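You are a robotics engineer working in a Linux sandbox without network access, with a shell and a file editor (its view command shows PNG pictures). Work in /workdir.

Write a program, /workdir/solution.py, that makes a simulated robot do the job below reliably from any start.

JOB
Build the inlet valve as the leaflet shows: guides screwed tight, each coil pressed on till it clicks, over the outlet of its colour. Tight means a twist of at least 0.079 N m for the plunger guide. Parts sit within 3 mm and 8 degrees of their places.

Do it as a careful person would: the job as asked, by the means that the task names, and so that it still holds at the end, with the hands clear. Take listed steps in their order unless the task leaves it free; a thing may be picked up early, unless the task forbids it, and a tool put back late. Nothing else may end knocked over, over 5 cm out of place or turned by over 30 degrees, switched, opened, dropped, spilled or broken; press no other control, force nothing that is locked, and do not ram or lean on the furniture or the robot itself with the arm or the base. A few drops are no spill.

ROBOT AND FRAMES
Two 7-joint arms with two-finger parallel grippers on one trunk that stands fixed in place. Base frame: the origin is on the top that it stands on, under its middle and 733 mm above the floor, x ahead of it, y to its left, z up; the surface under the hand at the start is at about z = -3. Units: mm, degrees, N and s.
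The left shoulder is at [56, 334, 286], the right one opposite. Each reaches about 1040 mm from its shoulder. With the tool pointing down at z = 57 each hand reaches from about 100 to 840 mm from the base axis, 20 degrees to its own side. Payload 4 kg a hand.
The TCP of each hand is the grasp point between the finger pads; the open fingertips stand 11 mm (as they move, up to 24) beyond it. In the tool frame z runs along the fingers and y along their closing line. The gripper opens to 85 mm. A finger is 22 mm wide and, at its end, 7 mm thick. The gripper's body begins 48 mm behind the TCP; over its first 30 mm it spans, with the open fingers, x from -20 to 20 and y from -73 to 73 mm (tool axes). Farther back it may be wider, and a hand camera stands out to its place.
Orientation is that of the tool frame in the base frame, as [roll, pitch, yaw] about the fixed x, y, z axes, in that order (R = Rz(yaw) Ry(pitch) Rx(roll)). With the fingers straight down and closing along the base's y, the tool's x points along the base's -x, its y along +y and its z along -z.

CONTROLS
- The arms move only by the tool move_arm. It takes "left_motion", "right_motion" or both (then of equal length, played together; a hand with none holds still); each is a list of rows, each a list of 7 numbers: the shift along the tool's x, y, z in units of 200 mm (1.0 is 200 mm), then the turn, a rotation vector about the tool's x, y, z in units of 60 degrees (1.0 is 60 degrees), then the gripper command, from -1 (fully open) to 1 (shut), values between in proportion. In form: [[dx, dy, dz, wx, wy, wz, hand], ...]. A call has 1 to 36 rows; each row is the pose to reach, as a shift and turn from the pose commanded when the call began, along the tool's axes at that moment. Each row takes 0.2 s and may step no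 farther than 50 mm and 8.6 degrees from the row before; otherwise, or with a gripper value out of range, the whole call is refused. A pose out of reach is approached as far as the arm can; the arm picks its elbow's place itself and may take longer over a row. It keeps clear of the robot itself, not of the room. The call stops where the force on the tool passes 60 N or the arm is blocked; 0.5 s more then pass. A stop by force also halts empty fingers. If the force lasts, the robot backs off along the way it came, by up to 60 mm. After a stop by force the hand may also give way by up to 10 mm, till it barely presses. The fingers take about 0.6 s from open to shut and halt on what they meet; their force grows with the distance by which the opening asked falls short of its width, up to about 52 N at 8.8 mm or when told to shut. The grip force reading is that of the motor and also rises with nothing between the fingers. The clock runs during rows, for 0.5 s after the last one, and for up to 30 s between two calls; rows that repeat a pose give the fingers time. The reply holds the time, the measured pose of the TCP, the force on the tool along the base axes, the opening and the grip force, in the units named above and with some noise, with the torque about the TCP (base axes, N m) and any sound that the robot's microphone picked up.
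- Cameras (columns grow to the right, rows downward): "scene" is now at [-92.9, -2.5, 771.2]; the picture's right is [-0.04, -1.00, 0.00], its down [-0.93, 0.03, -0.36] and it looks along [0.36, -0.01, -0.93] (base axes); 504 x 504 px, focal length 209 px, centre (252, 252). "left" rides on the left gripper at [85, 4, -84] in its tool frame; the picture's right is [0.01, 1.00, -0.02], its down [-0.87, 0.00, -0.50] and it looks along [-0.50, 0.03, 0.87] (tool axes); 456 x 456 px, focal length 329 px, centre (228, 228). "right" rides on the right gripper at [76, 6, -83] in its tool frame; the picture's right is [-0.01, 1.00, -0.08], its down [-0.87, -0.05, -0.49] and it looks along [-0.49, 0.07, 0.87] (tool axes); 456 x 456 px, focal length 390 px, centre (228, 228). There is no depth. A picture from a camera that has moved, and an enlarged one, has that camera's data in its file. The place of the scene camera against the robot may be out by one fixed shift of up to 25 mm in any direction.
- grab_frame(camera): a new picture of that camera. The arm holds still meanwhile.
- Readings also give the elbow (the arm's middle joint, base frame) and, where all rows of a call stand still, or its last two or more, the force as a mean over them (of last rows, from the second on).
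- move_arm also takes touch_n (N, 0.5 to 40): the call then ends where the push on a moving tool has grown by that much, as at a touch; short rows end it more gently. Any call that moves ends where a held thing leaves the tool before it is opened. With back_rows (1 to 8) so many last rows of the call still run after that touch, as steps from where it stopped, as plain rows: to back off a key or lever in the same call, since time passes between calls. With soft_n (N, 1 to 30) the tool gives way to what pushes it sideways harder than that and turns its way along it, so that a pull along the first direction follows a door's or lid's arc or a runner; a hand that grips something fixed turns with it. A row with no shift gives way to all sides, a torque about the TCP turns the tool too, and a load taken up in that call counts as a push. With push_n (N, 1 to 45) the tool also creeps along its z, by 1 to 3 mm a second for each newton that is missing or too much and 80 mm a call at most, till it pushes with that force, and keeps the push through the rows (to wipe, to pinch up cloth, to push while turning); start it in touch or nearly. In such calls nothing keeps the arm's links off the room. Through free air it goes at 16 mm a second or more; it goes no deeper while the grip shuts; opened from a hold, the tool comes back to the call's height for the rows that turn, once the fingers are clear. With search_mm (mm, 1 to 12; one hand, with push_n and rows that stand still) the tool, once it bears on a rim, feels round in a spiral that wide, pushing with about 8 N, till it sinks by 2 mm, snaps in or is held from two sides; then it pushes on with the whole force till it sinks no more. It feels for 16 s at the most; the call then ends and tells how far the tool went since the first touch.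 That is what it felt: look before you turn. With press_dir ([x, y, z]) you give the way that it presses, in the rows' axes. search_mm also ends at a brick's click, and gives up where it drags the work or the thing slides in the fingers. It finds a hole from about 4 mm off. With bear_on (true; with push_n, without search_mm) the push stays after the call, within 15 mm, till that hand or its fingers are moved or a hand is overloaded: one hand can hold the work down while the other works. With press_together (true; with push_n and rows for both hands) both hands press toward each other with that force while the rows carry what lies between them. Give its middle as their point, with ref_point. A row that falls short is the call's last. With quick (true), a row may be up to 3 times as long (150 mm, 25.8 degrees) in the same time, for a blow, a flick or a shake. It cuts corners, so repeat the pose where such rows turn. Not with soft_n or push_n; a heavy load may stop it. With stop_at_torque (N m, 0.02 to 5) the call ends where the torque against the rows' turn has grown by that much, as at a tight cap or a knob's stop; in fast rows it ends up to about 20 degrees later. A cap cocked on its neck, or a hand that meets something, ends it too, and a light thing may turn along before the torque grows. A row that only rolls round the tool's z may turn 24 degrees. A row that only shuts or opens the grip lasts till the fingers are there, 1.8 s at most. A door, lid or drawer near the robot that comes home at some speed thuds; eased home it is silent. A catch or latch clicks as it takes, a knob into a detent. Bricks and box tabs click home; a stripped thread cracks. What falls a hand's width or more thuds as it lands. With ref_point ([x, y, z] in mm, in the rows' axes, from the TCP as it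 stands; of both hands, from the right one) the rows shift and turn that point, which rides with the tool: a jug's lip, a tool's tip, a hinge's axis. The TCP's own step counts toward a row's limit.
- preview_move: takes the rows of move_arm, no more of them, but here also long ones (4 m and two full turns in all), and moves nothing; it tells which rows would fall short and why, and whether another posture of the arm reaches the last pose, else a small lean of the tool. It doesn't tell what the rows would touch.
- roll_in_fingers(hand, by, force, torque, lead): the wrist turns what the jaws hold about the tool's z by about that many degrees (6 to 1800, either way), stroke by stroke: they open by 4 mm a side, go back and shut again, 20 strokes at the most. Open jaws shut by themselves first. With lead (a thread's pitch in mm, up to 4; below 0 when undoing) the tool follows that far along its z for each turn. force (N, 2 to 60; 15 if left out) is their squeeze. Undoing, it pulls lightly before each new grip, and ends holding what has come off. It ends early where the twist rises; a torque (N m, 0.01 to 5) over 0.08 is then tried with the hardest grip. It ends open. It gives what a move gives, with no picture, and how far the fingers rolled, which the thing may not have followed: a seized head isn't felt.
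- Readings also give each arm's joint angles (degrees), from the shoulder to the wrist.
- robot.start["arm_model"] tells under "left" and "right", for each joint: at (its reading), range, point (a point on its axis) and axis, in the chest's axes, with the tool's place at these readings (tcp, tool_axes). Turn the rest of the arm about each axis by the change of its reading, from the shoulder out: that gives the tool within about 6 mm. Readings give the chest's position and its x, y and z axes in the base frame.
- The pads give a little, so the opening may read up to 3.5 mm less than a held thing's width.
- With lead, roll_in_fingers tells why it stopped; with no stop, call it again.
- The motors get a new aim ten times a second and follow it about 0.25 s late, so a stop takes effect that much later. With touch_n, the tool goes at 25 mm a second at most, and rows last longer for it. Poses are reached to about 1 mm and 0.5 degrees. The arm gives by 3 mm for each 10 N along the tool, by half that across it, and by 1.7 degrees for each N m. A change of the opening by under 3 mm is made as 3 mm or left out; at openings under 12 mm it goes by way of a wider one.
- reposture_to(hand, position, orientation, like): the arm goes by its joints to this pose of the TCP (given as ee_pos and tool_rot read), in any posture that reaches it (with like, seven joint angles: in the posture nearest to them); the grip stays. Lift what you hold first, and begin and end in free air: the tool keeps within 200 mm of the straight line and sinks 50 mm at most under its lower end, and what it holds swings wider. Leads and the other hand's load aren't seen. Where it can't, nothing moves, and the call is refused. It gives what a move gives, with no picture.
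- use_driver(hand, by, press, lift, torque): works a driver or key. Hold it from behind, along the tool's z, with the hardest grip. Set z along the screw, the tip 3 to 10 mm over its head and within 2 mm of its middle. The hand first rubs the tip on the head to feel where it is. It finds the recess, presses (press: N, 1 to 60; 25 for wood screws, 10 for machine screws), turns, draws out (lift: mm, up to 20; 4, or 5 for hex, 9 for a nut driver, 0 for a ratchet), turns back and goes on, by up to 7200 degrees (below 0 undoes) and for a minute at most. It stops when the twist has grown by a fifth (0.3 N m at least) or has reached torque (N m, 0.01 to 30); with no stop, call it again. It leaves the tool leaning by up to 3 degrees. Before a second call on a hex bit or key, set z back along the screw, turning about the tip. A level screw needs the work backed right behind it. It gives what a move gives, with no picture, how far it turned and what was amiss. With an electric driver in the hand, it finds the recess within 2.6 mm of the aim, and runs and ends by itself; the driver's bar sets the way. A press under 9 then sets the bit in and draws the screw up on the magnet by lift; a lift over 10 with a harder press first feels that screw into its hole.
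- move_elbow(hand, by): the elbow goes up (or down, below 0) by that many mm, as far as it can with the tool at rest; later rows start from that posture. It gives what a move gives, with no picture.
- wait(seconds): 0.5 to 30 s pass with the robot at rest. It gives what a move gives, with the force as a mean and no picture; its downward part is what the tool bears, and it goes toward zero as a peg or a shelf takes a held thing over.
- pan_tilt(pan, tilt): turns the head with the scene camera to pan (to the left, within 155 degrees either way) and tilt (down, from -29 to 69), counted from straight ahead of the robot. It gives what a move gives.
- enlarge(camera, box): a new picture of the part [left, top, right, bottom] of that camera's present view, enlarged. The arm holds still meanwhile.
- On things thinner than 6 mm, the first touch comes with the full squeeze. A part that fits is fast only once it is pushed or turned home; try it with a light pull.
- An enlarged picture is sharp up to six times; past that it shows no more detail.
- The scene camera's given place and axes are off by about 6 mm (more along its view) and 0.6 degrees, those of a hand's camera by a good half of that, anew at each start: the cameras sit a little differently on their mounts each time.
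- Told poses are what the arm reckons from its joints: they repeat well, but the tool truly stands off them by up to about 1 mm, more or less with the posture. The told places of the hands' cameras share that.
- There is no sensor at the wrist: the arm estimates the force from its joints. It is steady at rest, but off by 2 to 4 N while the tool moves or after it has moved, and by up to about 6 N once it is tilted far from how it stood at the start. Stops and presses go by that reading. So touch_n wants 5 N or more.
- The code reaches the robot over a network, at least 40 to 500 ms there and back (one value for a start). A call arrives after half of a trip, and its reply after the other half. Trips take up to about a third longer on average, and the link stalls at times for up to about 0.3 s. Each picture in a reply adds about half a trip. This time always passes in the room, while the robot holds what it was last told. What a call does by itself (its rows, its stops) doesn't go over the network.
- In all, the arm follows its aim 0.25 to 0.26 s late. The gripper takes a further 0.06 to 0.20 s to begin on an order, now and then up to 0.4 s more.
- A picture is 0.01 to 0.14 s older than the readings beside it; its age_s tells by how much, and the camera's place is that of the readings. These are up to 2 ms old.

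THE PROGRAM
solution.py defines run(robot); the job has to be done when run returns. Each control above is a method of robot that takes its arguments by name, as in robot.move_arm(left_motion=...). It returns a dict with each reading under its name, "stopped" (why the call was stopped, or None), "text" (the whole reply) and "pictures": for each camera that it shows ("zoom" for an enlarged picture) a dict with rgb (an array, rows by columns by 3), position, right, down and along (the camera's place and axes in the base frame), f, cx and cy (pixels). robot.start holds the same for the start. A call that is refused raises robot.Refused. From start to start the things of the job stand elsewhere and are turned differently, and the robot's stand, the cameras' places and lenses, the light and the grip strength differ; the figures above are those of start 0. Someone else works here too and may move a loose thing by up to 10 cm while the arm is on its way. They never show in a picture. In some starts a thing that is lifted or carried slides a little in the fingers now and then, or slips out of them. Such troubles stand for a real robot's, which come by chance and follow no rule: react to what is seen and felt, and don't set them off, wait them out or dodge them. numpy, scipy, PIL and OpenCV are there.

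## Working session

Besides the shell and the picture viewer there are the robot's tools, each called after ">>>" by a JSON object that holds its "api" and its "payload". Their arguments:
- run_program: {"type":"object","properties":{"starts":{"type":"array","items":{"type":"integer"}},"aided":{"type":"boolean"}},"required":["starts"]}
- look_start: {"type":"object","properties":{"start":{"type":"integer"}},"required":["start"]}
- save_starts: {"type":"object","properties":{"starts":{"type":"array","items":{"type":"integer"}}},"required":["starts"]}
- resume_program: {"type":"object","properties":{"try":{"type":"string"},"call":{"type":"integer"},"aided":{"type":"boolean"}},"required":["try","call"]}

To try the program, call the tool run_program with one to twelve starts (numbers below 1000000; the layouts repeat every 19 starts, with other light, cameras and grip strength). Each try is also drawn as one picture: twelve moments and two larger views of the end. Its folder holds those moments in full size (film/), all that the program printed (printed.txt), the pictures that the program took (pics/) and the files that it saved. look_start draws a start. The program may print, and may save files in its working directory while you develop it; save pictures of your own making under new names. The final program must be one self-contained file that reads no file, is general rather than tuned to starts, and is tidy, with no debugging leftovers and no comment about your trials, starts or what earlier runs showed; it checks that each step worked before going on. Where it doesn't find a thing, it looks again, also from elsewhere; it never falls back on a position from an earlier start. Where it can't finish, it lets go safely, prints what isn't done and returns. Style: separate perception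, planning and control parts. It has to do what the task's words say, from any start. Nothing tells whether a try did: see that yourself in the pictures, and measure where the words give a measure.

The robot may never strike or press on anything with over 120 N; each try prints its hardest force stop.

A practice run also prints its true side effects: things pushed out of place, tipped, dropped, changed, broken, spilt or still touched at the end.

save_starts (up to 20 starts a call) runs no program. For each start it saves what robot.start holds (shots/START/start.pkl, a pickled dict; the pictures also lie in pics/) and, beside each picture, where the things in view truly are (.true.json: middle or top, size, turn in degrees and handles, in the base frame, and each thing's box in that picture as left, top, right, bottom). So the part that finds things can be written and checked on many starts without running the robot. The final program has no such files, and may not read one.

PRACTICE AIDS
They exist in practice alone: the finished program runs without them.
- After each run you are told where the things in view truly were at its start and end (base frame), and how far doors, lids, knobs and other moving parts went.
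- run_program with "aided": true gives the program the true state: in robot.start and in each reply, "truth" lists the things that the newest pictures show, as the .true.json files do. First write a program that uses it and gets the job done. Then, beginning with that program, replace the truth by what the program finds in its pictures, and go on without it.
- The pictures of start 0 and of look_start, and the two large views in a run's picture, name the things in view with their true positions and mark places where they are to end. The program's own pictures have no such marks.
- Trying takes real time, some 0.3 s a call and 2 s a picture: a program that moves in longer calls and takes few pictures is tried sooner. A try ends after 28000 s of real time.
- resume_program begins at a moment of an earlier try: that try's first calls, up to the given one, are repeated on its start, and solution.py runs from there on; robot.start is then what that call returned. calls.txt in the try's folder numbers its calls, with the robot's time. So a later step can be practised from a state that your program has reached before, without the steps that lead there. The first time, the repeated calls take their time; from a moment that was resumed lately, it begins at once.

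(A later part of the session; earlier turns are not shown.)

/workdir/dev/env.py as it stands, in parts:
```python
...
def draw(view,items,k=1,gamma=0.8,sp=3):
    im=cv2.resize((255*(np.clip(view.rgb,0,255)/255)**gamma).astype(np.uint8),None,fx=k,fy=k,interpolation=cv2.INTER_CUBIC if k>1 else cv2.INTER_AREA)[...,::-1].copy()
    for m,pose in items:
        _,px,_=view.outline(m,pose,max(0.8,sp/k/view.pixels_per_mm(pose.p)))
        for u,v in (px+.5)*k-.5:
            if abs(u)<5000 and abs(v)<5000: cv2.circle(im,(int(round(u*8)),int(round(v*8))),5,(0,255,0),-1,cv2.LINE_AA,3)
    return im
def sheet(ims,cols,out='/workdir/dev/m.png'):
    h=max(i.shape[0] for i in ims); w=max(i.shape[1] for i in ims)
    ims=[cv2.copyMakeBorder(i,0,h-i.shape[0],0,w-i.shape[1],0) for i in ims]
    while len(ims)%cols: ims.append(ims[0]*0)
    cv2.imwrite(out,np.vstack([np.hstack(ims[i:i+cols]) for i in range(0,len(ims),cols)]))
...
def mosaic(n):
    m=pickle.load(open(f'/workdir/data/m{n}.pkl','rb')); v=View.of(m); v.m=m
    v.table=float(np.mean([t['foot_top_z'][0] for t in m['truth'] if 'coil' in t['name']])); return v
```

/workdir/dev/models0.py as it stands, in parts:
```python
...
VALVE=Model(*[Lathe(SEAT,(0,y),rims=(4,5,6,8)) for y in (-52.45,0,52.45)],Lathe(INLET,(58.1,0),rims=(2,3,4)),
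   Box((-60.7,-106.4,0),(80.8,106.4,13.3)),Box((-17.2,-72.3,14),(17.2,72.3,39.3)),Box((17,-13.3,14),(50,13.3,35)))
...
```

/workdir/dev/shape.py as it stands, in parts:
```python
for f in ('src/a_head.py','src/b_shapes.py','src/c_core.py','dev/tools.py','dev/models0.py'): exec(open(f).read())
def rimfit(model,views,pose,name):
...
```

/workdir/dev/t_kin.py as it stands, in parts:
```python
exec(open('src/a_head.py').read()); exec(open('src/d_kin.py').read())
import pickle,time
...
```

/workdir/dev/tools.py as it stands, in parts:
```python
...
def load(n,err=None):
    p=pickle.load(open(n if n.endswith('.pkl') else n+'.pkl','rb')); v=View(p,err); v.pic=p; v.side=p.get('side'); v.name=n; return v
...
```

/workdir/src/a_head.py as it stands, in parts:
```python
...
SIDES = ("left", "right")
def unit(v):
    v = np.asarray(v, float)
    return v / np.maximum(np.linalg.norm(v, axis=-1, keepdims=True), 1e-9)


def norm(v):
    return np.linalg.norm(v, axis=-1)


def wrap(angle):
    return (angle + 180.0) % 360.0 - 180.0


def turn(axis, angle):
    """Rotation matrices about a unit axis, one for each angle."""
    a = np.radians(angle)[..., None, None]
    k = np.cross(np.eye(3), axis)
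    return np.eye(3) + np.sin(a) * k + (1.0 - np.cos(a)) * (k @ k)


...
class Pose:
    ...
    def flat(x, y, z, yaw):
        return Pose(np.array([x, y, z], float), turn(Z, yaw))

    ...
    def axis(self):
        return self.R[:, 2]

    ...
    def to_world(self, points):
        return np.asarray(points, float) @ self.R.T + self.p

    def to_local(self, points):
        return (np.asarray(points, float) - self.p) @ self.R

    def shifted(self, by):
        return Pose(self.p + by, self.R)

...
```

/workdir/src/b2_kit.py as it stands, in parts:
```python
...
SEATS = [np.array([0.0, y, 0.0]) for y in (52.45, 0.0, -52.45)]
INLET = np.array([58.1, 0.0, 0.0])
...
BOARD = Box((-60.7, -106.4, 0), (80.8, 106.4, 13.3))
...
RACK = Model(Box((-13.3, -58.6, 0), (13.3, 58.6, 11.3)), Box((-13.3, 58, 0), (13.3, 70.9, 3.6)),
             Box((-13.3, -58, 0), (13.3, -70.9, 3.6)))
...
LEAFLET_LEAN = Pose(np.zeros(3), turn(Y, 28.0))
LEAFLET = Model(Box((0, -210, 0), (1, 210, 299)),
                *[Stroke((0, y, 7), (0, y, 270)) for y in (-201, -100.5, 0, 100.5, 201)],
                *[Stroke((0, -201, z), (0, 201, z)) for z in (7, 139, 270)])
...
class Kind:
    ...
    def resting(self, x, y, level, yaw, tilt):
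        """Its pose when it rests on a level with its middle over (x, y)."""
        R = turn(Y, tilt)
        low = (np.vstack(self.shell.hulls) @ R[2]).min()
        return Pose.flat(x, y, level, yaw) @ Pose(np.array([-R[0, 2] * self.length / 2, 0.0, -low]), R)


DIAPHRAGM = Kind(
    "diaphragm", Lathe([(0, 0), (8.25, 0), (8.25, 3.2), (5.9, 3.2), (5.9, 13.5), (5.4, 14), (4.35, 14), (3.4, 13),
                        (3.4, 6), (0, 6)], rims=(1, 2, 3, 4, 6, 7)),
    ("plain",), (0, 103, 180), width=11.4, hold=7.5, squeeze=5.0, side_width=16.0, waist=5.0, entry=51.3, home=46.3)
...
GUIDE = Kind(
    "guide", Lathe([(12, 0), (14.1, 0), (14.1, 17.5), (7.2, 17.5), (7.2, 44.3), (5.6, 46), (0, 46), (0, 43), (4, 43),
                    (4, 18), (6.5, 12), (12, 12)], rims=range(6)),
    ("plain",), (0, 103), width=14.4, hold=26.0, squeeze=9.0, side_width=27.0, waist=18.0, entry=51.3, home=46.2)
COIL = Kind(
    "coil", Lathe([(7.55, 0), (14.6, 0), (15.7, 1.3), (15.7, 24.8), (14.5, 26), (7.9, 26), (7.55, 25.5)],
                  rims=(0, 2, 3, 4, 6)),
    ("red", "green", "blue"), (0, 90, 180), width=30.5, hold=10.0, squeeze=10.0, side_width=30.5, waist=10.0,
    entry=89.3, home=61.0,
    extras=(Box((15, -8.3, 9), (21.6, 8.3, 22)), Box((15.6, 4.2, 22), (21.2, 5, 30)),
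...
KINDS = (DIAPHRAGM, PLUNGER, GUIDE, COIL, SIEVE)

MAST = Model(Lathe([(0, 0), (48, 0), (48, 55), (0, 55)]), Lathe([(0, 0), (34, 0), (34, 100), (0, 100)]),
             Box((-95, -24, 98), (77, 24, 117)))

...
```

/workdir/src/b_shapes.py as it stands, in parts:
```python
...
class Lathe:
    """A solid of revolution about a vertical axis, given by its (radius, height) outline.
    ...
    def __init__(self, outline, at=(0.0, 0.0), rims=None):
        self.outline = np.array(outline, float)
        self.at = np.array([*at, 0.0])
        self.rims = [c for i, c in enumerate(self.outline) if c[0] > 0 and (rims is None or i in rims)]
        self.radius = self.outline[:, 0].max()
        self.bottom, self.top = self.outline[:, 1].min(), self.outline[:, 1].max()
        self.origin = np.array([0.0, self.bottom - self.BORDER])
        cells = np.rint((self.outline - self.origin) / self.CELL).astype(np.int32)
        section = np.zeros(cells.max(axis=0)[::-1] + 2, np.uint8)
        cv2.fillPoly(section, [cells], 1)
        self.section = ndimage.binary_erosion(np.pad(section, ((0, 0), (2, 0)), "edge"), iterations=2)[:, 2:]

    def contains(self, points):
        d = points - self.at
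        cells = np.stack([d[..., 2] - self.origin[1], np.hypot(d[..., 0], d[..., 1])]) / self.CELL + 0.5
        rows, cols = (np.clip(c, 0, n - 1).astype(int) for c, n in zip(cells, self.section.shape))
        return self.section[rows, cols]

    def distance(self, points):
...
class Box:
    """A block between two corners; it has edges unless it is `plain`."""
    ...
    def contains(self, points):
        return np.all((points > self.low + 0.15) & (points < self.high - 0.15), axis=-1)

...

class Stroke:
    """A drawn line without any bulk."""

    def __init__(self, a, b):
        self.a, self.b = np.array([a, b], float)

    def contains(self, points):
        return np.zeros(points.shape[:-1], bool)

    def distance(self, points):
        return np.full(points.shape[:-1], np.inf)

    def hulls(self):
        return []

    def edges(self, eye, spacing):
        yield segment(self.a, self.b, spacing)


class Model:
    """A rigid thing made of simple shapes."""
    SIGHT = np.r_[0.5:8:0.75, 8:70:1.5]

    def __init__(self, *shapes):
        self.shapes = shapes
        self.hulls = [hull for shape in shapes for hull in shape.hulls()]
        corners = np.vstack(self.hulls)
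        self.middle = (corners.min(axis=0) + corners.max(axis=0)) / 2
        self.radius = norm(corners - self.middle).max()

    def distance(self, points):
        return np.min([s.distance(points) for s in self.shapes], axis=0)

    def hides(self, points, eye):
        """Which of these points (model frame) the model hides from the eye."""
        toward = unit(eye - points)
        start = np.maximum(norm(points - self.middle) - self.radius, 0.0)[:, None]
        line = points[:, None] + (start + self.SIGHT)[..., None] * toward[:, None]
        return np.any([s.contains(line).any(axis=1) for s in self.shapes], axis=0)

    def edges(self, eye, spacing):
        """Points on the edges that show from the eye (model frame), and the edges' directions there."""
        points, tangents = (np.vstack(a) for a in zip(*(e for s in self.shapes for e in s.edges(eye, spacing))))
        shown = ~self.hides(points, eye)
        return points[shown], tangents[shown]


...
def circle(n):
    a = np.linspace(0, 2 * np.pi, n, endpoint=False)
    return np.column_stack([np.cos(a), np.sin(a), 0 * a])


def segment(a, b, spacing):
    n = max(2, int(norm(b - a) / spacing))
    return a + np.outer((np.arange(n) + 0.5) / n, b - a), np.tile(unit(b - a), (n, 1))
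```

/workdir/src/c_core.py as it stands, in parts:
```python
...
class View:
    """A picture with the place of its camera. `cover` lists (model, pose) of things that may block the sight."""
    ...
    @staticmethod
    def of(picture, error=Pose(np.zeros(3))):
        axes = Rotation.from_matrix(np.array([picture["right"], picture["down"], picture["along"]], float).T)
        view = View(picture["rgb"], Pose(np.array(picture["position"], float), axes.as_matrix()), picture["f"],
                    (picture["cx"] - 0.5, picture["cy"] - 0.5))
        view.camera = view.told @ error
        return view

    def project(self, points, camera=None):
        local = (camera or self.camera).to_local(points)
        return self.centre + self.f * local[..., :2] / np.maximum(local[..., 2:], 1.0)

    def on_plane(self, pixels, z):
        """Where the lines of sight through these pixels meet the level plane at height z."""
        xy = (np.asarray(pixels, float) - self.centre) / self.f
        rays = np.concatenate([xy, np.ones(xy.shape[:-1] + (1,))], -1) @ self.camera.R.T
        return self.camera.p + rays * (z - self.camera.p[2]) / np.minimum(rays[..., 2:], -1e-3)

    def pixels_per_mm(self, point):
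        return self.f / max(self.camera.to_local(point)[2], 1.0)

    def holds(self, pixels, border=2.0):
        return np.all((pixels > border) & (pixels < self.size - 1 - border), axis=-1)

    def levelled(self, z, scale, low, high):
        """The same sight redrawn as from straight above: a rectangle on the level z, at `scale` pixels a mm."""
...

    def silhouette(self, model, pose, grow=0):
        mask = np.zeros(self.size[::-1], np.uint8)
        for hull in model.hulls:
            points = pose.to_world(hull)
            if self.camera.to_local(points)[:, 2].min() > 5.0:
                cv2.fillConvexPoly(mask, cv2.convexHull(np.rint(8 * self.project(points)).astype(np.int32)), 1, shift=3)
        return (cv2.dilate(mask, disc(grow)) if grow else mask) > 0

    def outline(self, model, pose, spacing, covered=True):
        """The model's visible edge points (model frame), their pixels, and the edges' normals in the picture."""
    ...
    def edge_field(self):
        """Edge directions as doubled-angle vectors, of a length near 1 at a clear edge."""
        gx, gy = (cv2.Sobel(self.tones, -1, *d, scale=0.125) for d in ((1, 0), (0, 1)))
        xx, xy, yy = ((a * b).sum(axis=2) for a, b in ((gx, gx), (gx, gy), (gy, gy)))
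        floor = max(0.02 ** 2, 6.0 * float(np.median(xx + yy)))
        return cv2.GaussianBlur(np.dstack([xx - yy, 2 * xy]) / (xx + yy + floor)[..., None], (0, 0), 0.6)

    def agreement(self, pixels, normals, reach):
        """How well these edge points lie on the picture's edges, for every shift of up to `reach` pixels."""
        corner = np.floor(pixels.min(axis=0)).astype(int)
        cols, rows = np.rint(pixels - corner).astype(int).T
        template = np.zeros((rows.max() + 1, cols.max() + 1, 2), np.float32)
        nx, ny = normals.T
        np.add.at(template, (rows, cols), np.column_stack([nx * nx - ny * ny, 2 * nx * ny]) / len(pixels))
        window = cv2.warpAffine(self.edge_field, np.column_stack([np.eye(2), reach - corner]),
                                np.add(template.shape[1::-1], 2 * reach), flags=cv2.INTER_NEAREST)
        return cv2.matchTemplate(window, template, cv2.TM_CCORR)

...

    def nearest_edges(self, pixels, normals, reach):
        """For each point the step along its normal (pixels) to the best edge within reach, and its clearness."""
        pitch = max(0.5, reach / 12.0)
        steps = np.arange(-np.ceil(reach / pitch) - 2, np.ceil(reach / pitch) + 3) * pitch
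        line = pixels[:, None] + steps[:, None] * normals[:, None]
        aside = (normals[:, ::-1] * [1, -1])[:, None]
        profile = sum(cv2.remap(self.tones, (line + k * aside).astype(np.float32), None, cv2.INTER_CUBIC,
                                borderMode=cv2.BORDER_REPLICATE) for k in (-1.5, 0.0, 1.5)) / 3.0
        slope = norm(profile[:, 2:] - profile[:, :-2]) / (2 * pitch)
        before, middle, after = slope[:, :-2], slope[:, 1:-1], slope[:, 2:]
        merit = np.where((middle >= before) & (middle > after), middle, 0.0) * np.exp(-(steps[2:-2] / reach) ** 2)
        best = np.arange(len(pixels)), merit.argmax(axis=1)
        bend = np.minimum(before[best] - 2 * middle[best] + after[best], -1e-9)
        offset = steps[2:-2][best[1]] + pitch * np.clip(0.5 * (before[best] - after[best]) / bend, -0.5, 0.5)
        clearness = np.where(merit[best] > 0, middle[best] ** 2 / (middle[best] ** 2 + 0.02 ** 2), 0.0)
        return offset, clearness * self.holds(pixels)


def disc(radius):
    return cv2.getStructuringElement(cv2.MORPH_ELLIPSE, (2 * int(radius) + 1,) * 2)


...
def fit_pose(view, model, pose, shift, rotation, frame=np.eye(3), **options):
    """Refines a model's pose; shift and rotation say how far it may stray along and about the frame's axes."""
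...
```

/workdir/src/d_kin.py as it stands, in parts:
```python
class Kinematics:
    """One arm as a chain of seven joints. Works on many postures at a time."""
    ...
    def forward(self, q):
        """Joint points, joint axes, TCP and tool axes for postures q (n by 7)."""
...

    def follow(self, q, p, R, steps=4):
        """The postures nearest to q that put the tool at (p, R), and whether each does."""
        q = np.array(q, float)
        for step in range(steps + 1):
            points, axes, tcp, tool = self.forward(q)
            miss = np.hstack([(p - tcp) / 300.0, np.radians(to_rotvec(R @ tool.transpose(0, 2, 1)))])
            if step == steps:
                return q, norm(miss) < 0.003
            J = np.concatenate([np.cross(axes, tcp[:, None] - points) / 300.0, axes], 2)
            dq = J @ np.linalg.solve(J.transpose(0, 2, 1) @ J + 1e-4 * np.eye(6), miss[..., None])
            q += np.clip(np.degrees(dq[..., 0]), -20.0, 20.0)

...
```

```bash
cd /workdir; cat > dev/t_sal.py <<'E'
exec(open('/workdir/dev/env.py').read())
def smooth(a,w,s):
    k=8; sm=lambda x: cv2.resize(cv2.GaussianBlur(cv2.resize(x,None,fx=1/k,fy=1/k,interpolation=cv2.INTER_AREA),(0,0),s/k),x.shape[1::-1])
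    return sm(a*w[...,None])/(sm(w)[...,None]+1e-6)
def sal(v,free,scale):
    rgb=cv2.GaussianBlur(v.rgb,(0,0),0.8*scale)+4
    L=np.log(rgb); f=np.dstack([L.mean(2),L[...,0]-L[...,1],L[...,1]-L[...,2]]).astype(np.float32)
    core=free&(cv2.erode(free.astype(np.uint8),disc(3))>0)
    res=f-np.median(f[core],axis=0); w=(free&(norm(res[...,1:])<0.2)).astype(np.float32)
    for i in range(2):
        res=f-smooth(f,w,20*scale); C=np.cov(res[w>0][::7].T)+np.diag([0.12,0.012,0.015])**2
        d=norm(res@np.linalg.cholesky(np.linalg.inv(C))); w=(free&(d<3)).astype(np.float32)
    print(np.sqrt(np.diag(C)))
    return d
fix=pickle.load(open('/workdir/data/fix.pkl','rb')); ims=[]
for n in (95,100,105,108):
    v=mosaic(n); t=time.time(); l=v.levelled(-5,1.0,WORK_LOW,WORK_HIGH)
    V,K,Lf=[Pose(*a) for a in fix[n]]
    free=l.shown&~l.silhouette(VALVE,V,2)&~l.silhouette(LEAFLET,Lf,2)
    d=sal(l,free,1.0); print(time.time()-t)
    im=cv2.applyColorMap(np.clip(d*16,0,255).astype(np.uint8),cv2.COLORMAP_JET); ims.append(im[100:850,120:1120])
sheet(ims,2)
E
python dev/t_sal.py
```

```text
[0.13 0.02 0.02]
0.39756059646606445
[0.13 0.01 0.03]
0.2957756519317627
[0.13 0.02 0.02]
0.27831387519836426
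[0.13 0.02 0.02]
0.2789120674133301
```

View /workdir/dev/m.png

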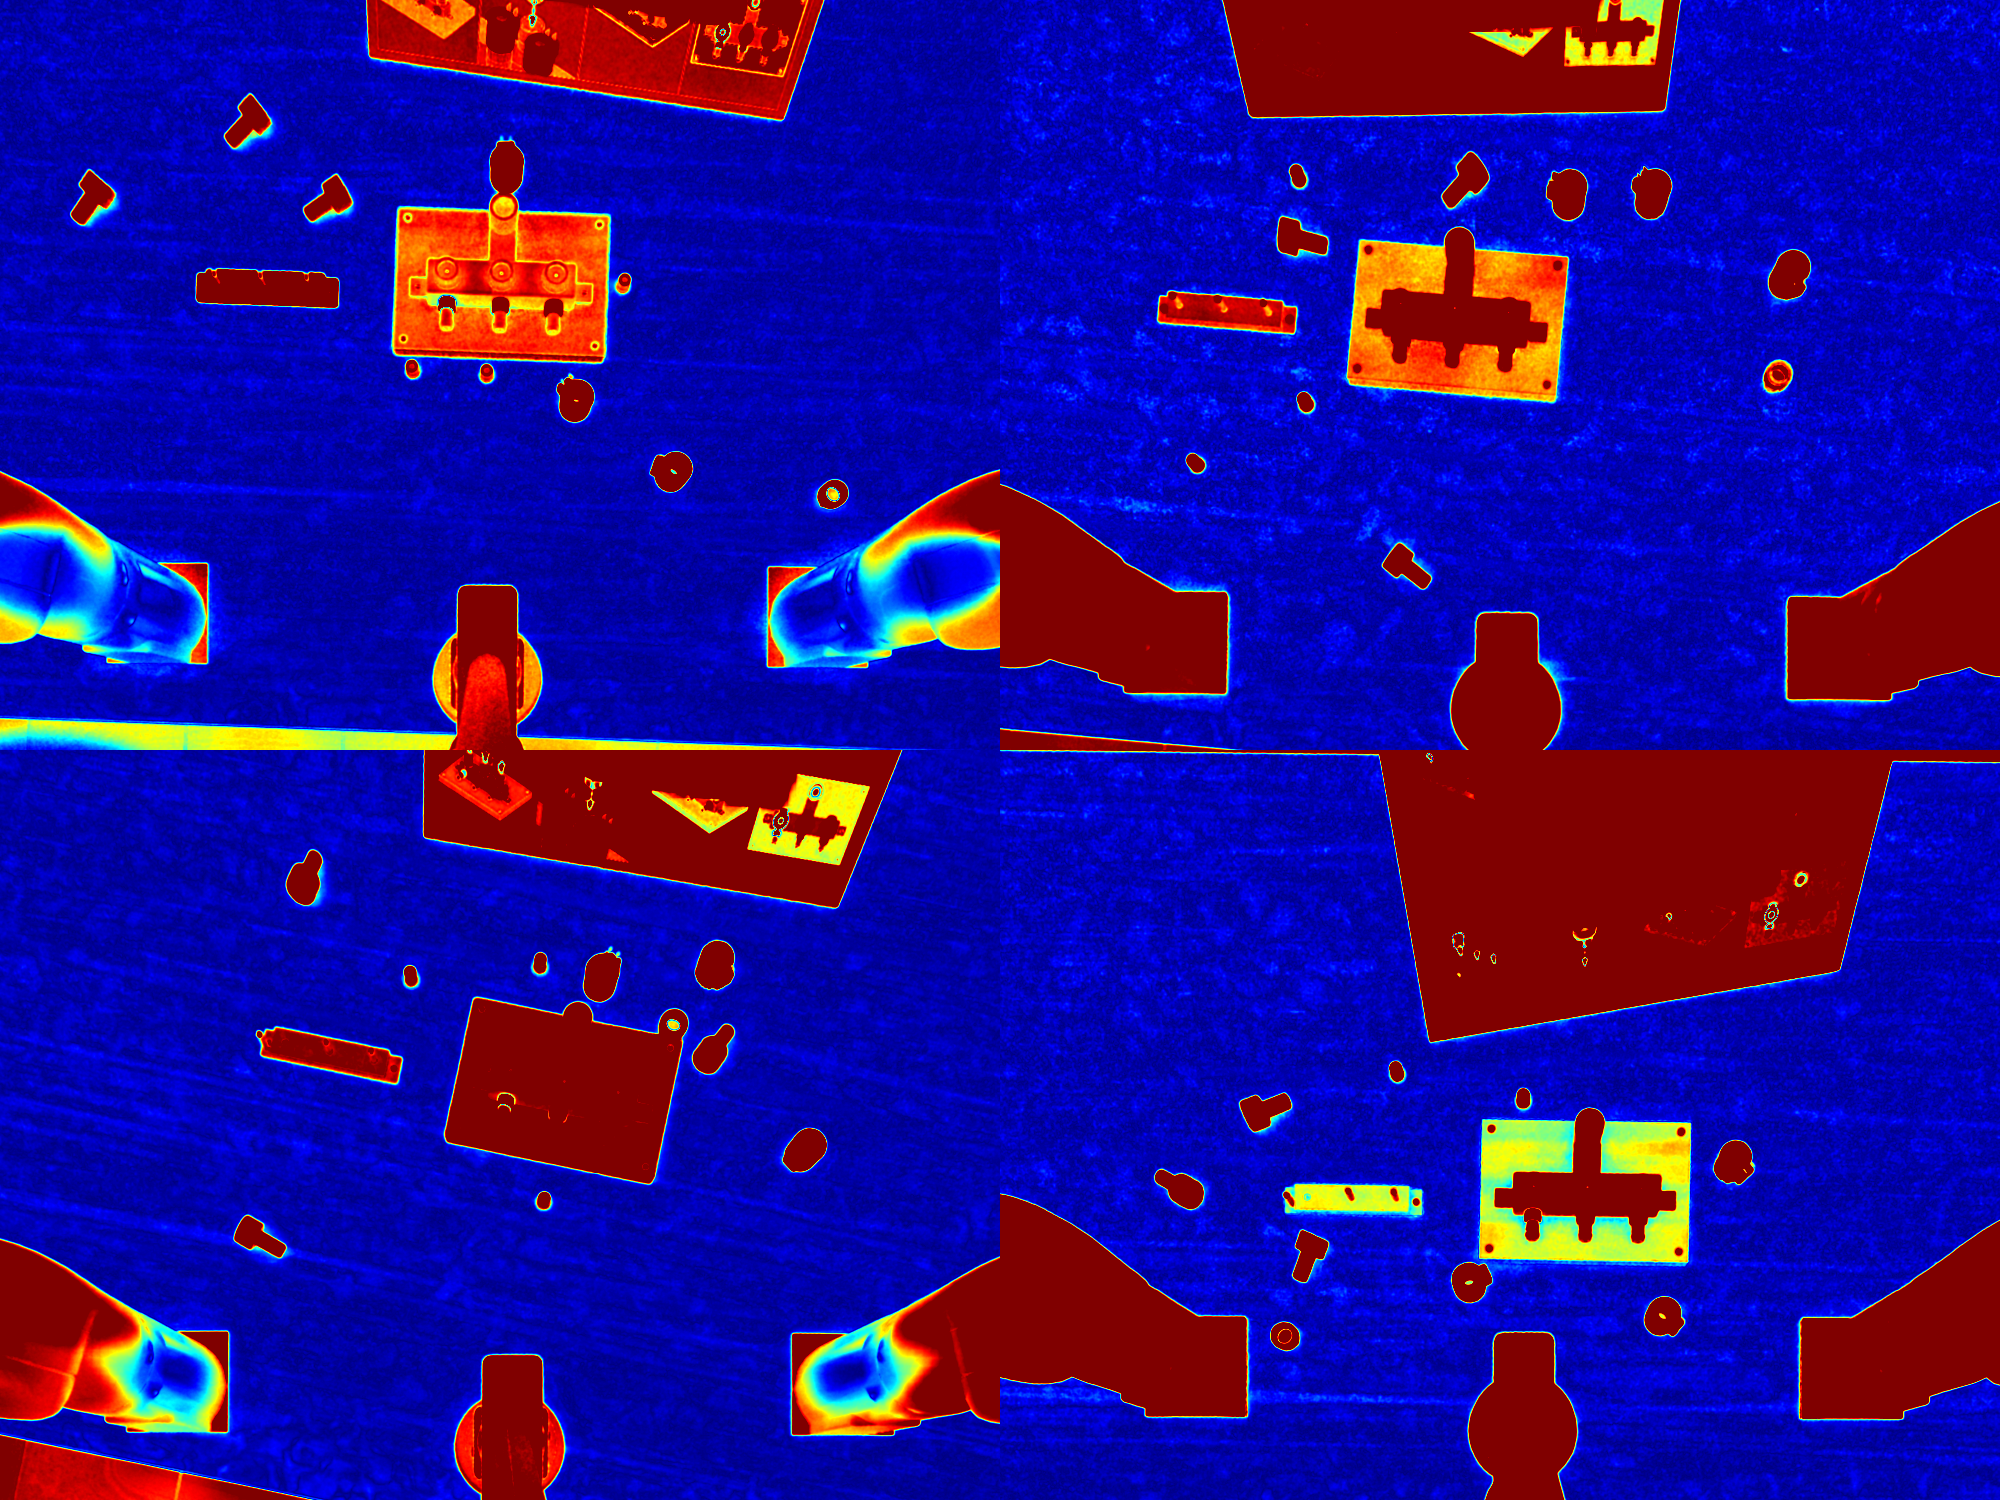

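```bash
cd /workdir; python - <<'E'
import re
s=open('src/b_shapes.py').read()
s=s.replace('''    def contains(self, points):
        d = points - self.at
        cells = np.stack([d[..., 2] - self.origin[1], np.hypot(d[..., 0], d[..., 1])]) / self.CELL + 0.5
        rows, cols = (np.clip(c, 0, n - 1).astype(int) for c, n in zip(cells, self.section.shape))
        return self.section[rows, cols]
''','''    def hides(self, points, eye):
        enter, leave = self.bounds.crossing(points, eye)
        hidden = enter < leave
        steps = np.linspace(enter[hidden], leave[hidden], 40).T[..., None]
        d = points[hidden, None] + steps * unit(eye - points[hidden])[:, None] - self.at
        cells = np.stack([d[..., 2] - self.origin[1], np.hypot(d[..., 0], d[..., 1])]) / self.CELL + 0.5
        rows, cols = (np.clip(c, 0, n - 1).astype(int) for c, n in zip(cells, self.section.shape))
        hidden[hidden] = self.section[rows, cols].any(axis=1)
        return hidden
''')
s=s.replace('''        self.origin = np.array([0.0, self.bottom - self.BORDER])
''','''        self.bounds = Box(self.at + (-self.radius, -self.radius, self.bottom),
                          self.at + (self.radius, self.radius, self.top))
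        self.origin = np.array([0.0, self.bottom - self.BORDER])
''')
s=s.replace('''    def contains(self, points):
        return np.all((points > self.low + 0.15) & (points < self.high - 0.15), axis=-1)
''','''    def crossing(self, points, eye):
        """How far from each point its line to the eye enters and leaves the block."""
        toward = unit(eye - points) + 1e-9
        ends = np.stack([self.low + 0.15 - points, self.high - 0.15 - points]) / toward
        return np.maximum(ends.min(axis=0).max(axis=1), 0.5), ends.max(axis=0).min(axis=1)

    def hides(self, points, eye):
        return np.less(*self.crossing(points, eye))
''')
a=s.index('class Stroke:'); b=s.index('class Model:')
s=s[:a]+'''class Rod:
    """A bar with round ends between two points. Without a radius it is a drawn line."""

    def __init__(self, a, b, radius=0.0):
        self.a, self.b, self.radius = np.array(a, float), np.array(b, float), radius

    def hides(self, points, eye):
        if not self.radius:
            return np.zeros(len(points), bool)
        return (self.distance(np.linspace(points, eye, 30)) < 0).any(axis=0)

    def distance(self, points):
        along = self.b - self.a
        share = np.clip((points - self.a) @ along / (along @ along), 0.0, 1.0)
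        return norm(points - self.a - share[..., None] * along) - self.radius

    def hulls(self):
        ball = self.radius * unit(np.indices((3, 3, 3)).reshape(3, -1).T - 1.0)
        stops = np.linspace(self.a, self.b, 8 if self.radius else 0)
        return [np.vstack([ball + a, ball + b]) for a, b in zip(stops, stops[1:])]

    def edges(self, eye, spacing):
        yield segment(self.a, self.b, spacing)


'''+s[b:]
s=s.replace('''    SIGHT = np.r_[0.5:8:0.75, 8:70:1.5]
''','')
s=s.replace('''        toward = unit(eye - points)
        start = np.maximum(norm(points - self.middle) - self.radius, 0.0)[:, None]
        line = points[:, None] + (start + self.SIGHT)[..., None] * toward[:, None]
        return np.any([s.contains(line).any(axis=1) for s in self.shapes], axis=0)
''','''        return np.any([s.hides(points, eye) for s in self.shapes], axis=0)
''')
open('src/b_shapes.py','w').write(s)

s=open('src/b2_kit.py').read()
s=s.replace('Stroke(','Rod(')
a=s.index('BOARD = '); b=s.index('RACK = ')
s=s[:a]+'''BOARD = Model(Box((-60.7, -106.4, 0), (80.8, 106.4, 13.3)))
MANIFOLD = Model(
    *[Lathe([(0, 39.5), (13.95, 39.5), (13.95, 42.3), (11.25, 42.3), (11.15, 51), (9.6, 51.3), (8.6, 50.2),
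             (8.6, 46.3), (1.85, 46.3), (0, 46.3)], seat[:2], rims=(4, 5, 6, 8)) for seat in SEATS],
    Lathe([(0, 14), (13.2, 14), (13.2, 57.5), (11.7, 57.7), (10.6, 56), (10.6, 44), (0, 44)], INLET[:2], (2, 3, 4)),
    Box((-17.2, -72.3, 13), (17.2, 72.3, 39.3)), Box((17, -13.3, 13), (50, 13.3, 35)),
    Box((-10, -90, 13), (10, 90, 17), plain=True),
    *[Box(seat + (-46, -7.8, 19), seat + (-17, 7.8, 35.5), plain=True) for seat in SEATS],
    *[Lathe([(0, 13), (4, 13), (4, 13.8), (0, 13.8)], (x, y), rims=()) for x in (-50.7, 70.8) for y in (-96.4, 96.4)])
VALVE = Model(*BOARD.shapes, *MANIFOLD.shapes)

'''+s[b:]
s=s.replace('''MAST = Model(Lathe([(0, 0), (48, 0), (48, 55), (0, 55)]), Lathe([(0, 0), (34, 0), (34, 100), (0, 100)]),
             Box((-95, -24, 98), (77, 24, 117)))''','''MAST = Model(Lathe([(0, -10), (52, -10), (52, 55), (0, 55)]), Lathe([(0, 0), (34, 0), (34, 100), (0, 100)]),
             Box((-95, -26, 98), (77, 26, 117)), Rod((0, 0, 115), (-135, 0, 770), 16.0))''')
open('src/b2_kit.py','w').write(s)

s=open('src/c_core.py').read()
a=s.index('    def agreement('); b=s.index('    def nearest_edges(')
s=s[:a]+'''    def edge_template(self, model, pose, spacing, below=np.inf):
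        """The model's edges under a height, in the form of the edge field."""
        points, pixels, normals = self.outline(model, pose, spacing, covered=False)
        keep = self.holds(pixels) & (pose.to_world(points)[:, 2] < below)
        (cols, rows), (nx, ny) = np.rint(pixels[keep]).astype(int).T, normals[keep].T
        template = np.zeros_like(self.edge_field)
        np.add.at(template, (rows, cols), np.column_stack([nx * nx - ny * ny, 2 * nx * ny]) / max(keep.sum(), 1))
        return template

    def matches(self, image, template, point, reach, count=1):
        """Slides a template over an image by up to `reach` mm: the best scores with the level shifts of `point`."""
        steps = int(np.ceil(reach * self.pixels_per_mm(point)))
        left, top, width, height = cv2.boundingRect(template.any(axis=2).astype(np.uint8))
        window = cv2.warpAffine(image, np.float32([[1, 0, steps - left], [0, 1, steps - top]]),
                                (width + 2 * steps, height + 2 * steps), flags=cv2.INTER_NEAREST)
        for rank in range(count if width else 0):
            if not rank:
                scores = cv2.matchTemplate(window, template[top:top + height, left:left + width], cv2.TM_CCORR)
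            _, score, _, best = cv2.minMaxLoc(scores)
            cv2.circle(scores, best, 10, -1.0, -1)
            yield score, self.on_plane(self.project(point) + best - steps, point[2]) - point

'''+s[b:]
open('src/c_core.py','w').write(s)

s=open('src/d_kin.py').read()
s=s.replace('''    def follow(self''','''    def bulk(self, q):
        """The arm's base and links at a posture, as a model in the base frame."""
        points, _, tcp, tool = (a[0] for a in self.forward(np.asarray(q, float)[None]))
        ends = self.base, self.shoulder, points[3], points[5], tcp - 150.0 * tool[:, 2]
        return Model(Box(self.base - (58, 56, 10), self.base + (56, 56, 8)),
                     *[Rod(a, b, radius) for a, b, radius in zip(ends, ends[1:], (50.0, 64.0, 52.0, 46.0))])

    def follow(self''')
open('src/d_kin.py','w').write(s)
E
cat > src/c2_find.py <<'E'


WORK_LOW, WORK_HIGH = np.array([-260.0, -620.0]), np.array([780.0, 620.0])
HUES = {"red": (-40, 14), "orange": (14, 45), "green": (85, 180), "blue": (180, 265)}


@dataclass(eq=False)
class Part:
    """A loose part as it was last seen; `tilt` names the face that it rests on."""
    kind: Kind
    colour: str
    pose: Pose
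    tilt: float
    score: float

    @property
    def middle(self):
        return self.pose.to_world(self.kind.shell.middle)


def find_fixture(view, model, table, yaws, lean=ORIGIN):
    """Searches the whole table for a large thing: by its low edges first, then by all of them."""
    coarse, fine = (view.levelled(table, scale, WORK_LOW, WORK_HIGH) for scale in (0.3, 0.6))
    for other, at in view.cover:
        coarse.edge_field[coarse.silhouette(other, at, 4)] = 0.0
    middle = np.array([300.0, 0.0, table])
    guesses = []
    for yaw in yaws:
        pose = Pose.flat(*middle, yaw) @ lean
        template = coarse.edge_template(model, pose, 3.0, below=table + 45.0)
        guesses += [(score, pose.shifted(shift))
                    for score, shift in coarse.matches(coarse.edge_field, template, middle, 520.0, 3)]
    guesses = [(score, pose.shifted(shift)) for _, pose in best_of(guesses, 40)
               for score, shift in fine.matches(fine.edge_field, fine.edge_template(model, pose, 3.0), pose.p, 10.0)]
    fits = [fit_pose(view, model, pose, (20, 20, 0), (0, 0, 10), reaches=(6.0, 3.0, 1.5, 1.0), spacing=2.5)
            for _, pose in best_of(guesses, 4)]
    return max(fits, key=lambda fit: fit[1])


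def best_of(scored, count):
    return sorted(scored, key=lambda item: -item[0])[:count]


def colour_of(pixels):
    """The name of the colour that most of these RGB pixels have."""
    hue, saturation, _ = cv2.cvtColor(np.float32(pixels)[None], cv2.COLOR_RGB2HSV)[0].T
    hue = (hue + 60.0) % 360.0 - 60.0
    strong = saturation > np.where((hue > 85) & (hue < 265), 0.35, 0.55)
    shares = {name: np.mean(strong & (hue > low) & (hue <= high)) for name, (low, high) in HUES.items()}
    name = max(shares, key=shares.get)
    return name if shares[name] > 0.3 else "plain"


def standing_out(flat, ground, scale):
    """Which pixels of a level surface differ clearly from the surface's own colour around them."""
    light = np.log(cv2.GaussianBlur(flat.rgb, (0, 0), 0.7 * scale) + 4.0)
    tones = np.dstack([light.mean(axis=2), -np.diff(light, axis=2)])
    plain = ground & (norm((tones - np.median(tones[ground], axis=0)) / (0.6, 0.15, 0.15)) < 1.0)
    for _ in range(2):
        if plain.sum() < 50:
            return np.zeros_like(ground)
        weighted = cv2.resize(np.dstack([tones, np.ones_like(tones[..., 0])]) * plain[..., None], None,
                              fx=0.125, fy=0.125, interpolation=cv2.INTER_AREA)
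        around = cv2.resize(cv2.GaussianBlur(weighted, (0, 0), 2.5 * scale), flat.size)
        excess = tones - around[..., :3] / (around[..., 3:] + 1e-6)
        scatter = np.cov(excess[plain][::5].T) + np.diag([0.12, 0.012, 0.015]) ** 2
        deviation = norm(excess @ np.linalg.cholesky(np.linalg.inv(scatter)))
        plain = ground & (deviation < 3.0)
    return ground & (deviation > 6.0)


class PartFinder:
    """Finds the loose parts that a view shows within a rectangle of the table."""
    PATCH = 60.0

    def __init__(self, view, table, supports, low, high, scale):
        """`supports` lists (model, pose, level) of the fixtures on which parts may rest."""
        self.view, self.table, self.supports, self.scale = view, table, supports, scale
        self.flat = flat = view.levelled(table, scale, low, high)
        self.free = flat.shown.copy()
        for model, pose in view.cover:
            self.free &= ~flat.silhouette(model, pose, 1.5 * scale)
        self.grounds = [flat.silhouette(model, pose) for model, pose, _ in supports]
        self.grounds.append(~np.any(self.grounds, axis=0))
        self.odd, self.known = np.zeros_like(self.free), np.zeros_like(self.free)
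        for ground in self.grounds:
            inner = self.free & (cv2.erode(np.uint8(ground), disc(1.5 * scale)) > 0)
            if inner.sum() > 400 * scale ** 2:
                self.odd |= standing_out(flat, inner, scale)
                self.known |= inner
        vast = cv2.morphologyEx(np.uint8(self.odd | ~flat.shown), cv2.MORPH_OPEN,
                                np.ones((int(48 * scale),) * 2, np.uint8))
        self.known &= cv2.dilate(vast, disc(12 * scale)) == 0
        self.odd &= self.known

    def shows(self, point):
        pixel = self.flat.project(point)
        return self.flat.holds(pixel, 8 * self.scale) and self.free[tuple(np.int32(pixel)[::-1])]

    def parts(self):
        found, left = [], self.odd.copy()
        for _ in range(40):
            solid = cv2.morphologyEx(np.uint8(left), cv2.MORPH_OPEN, disc(1.2 * self.scale))
            count, labels, stats, centres = cv2.connectedComponentsWithStats(solid)
            areas = stats[1:, cv2.CC_STAT_AREA] / self.scale ** 2
            if count < 2 or areas.max() < 25.0:
                break
            blob = labels == areas.argmax() + 1
            part = self._explain(blob, left)
            if part is None:
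                left &= ~blob
                continue
            found.append(part)
            taken = self.flat.silhouette(part.kind.model, part.pose, 3.0 * self.scale)
            left &= ~(taken if (taken & blob).any() else blob)
        return found

    def _explain(self, blob, left):
        """The resting part that best accounts for a blob, or for a piece of it."""
        depth = cv2.distanceTransform(np.uint8(blob), cv2.DIST_L2, 3)
        core = np.argwhere(depth >= 0.6 * depth.max())
        seed = core[norm(core - core.mean(axis=0)).argmin()][::-1]
        half = int(self.PATCH * self.scale)
        patch = self.flat.cropped(seed - half, 2 * half)
        evidence = np.float32(left) - np.float32(self.known & ~self.odd)
        image = np.dstack([patch.edge_field, cv2.getRectSubPix(evidence, patch.size, tuple(seed - 0.5))])
        colour = colour_of(self.flat.rgb[blob & (cv2.circle(np.zeros(blob.shape, np.uint8), seed, half // 4, 1, -1) > 0)])
        levels = [level for (*_, level), ground in zip(self.supports, self.grounds) if (ground & blob).any()]
        area, guesses = blob.sum() / self.scale ** 2, []
        for kind, level in product(KINDS, [self.table, *levels]):
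            if colour not in kind.colours or area < 0.2 * kind.body.radius * kind.length:
                continue
            aim = self.flat.on_plane(seed, level + min(kind.length / 2, kind.body.radius))
            for tilt in kind.tilts:
                for yaw in range(0, 360, 15) if 0 < tilt < 180 else (0,):
                    pose = kind.resting(*aim[:2], level, yaw, tilt)
                    for score, shift in patch.matches(image, self._template(patch, kind, pose), aim, 18.0):
                        if self._level_at(aim + shift) == level:
                            guesses.append((score, Part(kind, colour, pose.shifted(shift), tilt, score)))
        return next((part for score, part in best_of(guesses, 1) if score > 0.4), None)

    def _template(self, patch, kind, pose):
        inside = patch.silhouette(kind.shell, pose)
        grown = [cv2.dilate(np.uint8(inside), disc(mm * self.scale)) > 0 for mm in (1.5, 4.5)]
        rim = grown[1] & ~grown[0]
        region = inside / max(inside.sum(), 1) * 0.4 - rim / max(rim.sum(), 1) * 0.3
        return np.dstack([0.5 * patch.edge_template(kind.shell, pose, 1.5), np.float32(region)])

    def _level_at(self, point):
        for model, pose, level in self.supports:
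            if model.distance(pose.to_local(point) * (1, 1, 0) + Z) < 1.0:
                return level
        return self.table
E
python - <<'E'
s=open('/workdir/src/c_core.py').read()
s=s.replace('error=Pose(np.zeros(3))','error=ORIGIN')
s=s.replace('''    def silhouette(self''','''    def cropped(self, corner, size):
        rgb = cv2.getRectSubPix(self.rgb, (size, size), tuple(corner + (size - 1) / 2))
        return View(rgb, self.camera, self.f, self.centre - corner)

    def silhouette(self''')
open('/workdir/src/c_core.py','w').write(s)
s=open('/workdir/src/a_head.py').read()
s+='''

ORIGIN = Pose(np.zeros(3))
'''
open('/workdir/src/a_head.py','w').write(s)
E
cat >> dev/env.py <<'E'
def robot_cover(m):
    r=dict(m['reading'],arm_model=m['arm_model']); out=[(MAST,ORIGIN)]
    for s in SIDES: out.append((Kinematics(r,s).bulk(r[s+'_joint angles']),ORIGIN))
    return out
def tmid(t):
    c=np.array(t['centre'],float)
    if 'coil' in t['name']: c[:2]-=3*turn(Z,t['yaw']+90)[:2,0]
    return c
def tkind(t): return [k for k in KINDS if t['name'].endswith(k.name)][0]
E
cat > dev/t_parts.py <<'E'
exec(open('/workdir/dev/env.py').read())
def setup(n):
    """corrected scene view and fixtures, with the camera's shift taken from the truth"""
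    f=f'/workdir/data/w{n}.pkl'; v=mosaic(n); v.cover=robot_cover(v.m)
    if not os.path.exists(f):
        V,_=find_fixture(v,VALVE,-5,range(-60,60,4)); V,s=fit_pose(v,VALVE,V,(20,20,30),(0,0,5),reaches=(3,2,1,1,.7),spacing=1.5)
        v.camera=v.camera.shifted([0,0,v.table-V.p[2]]); V=V.shifted([0,0,v.table-V.p[2]])
        P=PartFinder(v,v.table,[(BOARD,V,v.table+13.3)],WORK_LOW,WORK_HIGH,1.0).parts()
        d=[tmid(t)-p.middle for t in v.m['truth'] for p in P if t['name'].endswith(p.kind.name) and p.kind in (COIL,DIAPHRAGM) and norm(tmid(t)-p.middle)<45]
        d=np.median(d,axis=0)*[1,1,0]; v.camera=v.camera.shifted(d); V=V.shifted(d); print('   shift',v.camera.p-v.told.p,'valve',V.p,V.yaw,s)
        v.cover+=[(VALVE,V)]; Lf,sl=find_fixture(v,LEAFLET,v.table,np.arange(-70,71,2),LEAFLET_LEAN)
        v.cover+=[(LEAFLET,Lf)]; K,sk=find_fixture(v,RACK,v.table,range(0,180,4)); print('   leaf',Lf.p,sl,'rack',K.p,sk)
        pickle.dump([(a.p,a.R) for a in (v.camera,V,K,Lf)],open(f,'wb'))
    v.camera,V,K,Lf=[Pose(*a) for a in pickle.load(open(f,'rb'))]
    v.cover=robot_cover(v.m)+[(MANIFOLD,V),(LEAFLET,Lf)]
    return v,V,K,Lf
if __name__=='__main__':
  for n in map(int,sys.argv[1:]):
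    v,V,K,Lf=setup(n); t=time.time()
    F=PartFinder(v,v.table,[(BOARD,V,v.table+13.3),(RACK,K,v.table+4)],WORK_LOW,WORK_HIGH,1.2); P=F.parts(); t=time.time()-t
    used=set(); out=[]
    for x in v.m['truth']:
        c=[p for p in P if norm((p.middle-tmid(x))[:2])<9 and p.kind is tkind(x)]
        if not c: out.append('MISS %s %s'%(x['name'],x['centre'])); continue
        p=c[0]; used.add(p); bad=abs(p.tilt-x['tilt'])>10 or (p.kind is COIL and p.colour not in x['name']) or (p.kind is GUIDE and abs(wrap(np.degrees(np.arctan2(p.pose.axis[1],p.pose.axis[0]))-x['yaw']))>15)
        out.append('%s%.2f%s'%(p.kind.name[0],p.score,'!BAD tilt %d %s'%(p.tilt,p.colour) if bad else ''))
    print(n,'%.1fs'%t,' '.join(sorted(out)),'| extra',[(p.kind.name,p.tilt,p.middle.round().tolist(),round(p.score,2)) for p in P if p not in used])
    im=draw(F.flat,[(p.kind.shell,p.pose) for p in P]); im[~F.known]//=2; im[F.odd,2]=255; cv2.imwrite(f'/workdir/dev/f{n}.png',im)
E
python dev/t_parts.py 95 96 98 101
```

```text
Traceback (most recent call last):
  File "/workdir/dev/t_parts.py", line 19, in <module>
    v,V,K,Lf=setup(n); t=time.time()
             ~~~~~^^^
  File "/workdir/dev/t_parts.py", line 4, in setup
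    f=f'/workdir/data/w{n}.pkl'; v=mosaic(n); v.cover=robot_cover(v.m)
                                                      ~~~~~~~~~~~^^^^^
  File "<string>", line 25, in robot_cover
  File "/workdir/src/d_kin.py", line 7, in __init__
    chest = Pose(np.array(start["chest position"], float), np.array(start["chest axes"], float).T)
                          ~~~~~^^^^^^^^^^^^^^^^^^
KeyError: 'chest position'
```

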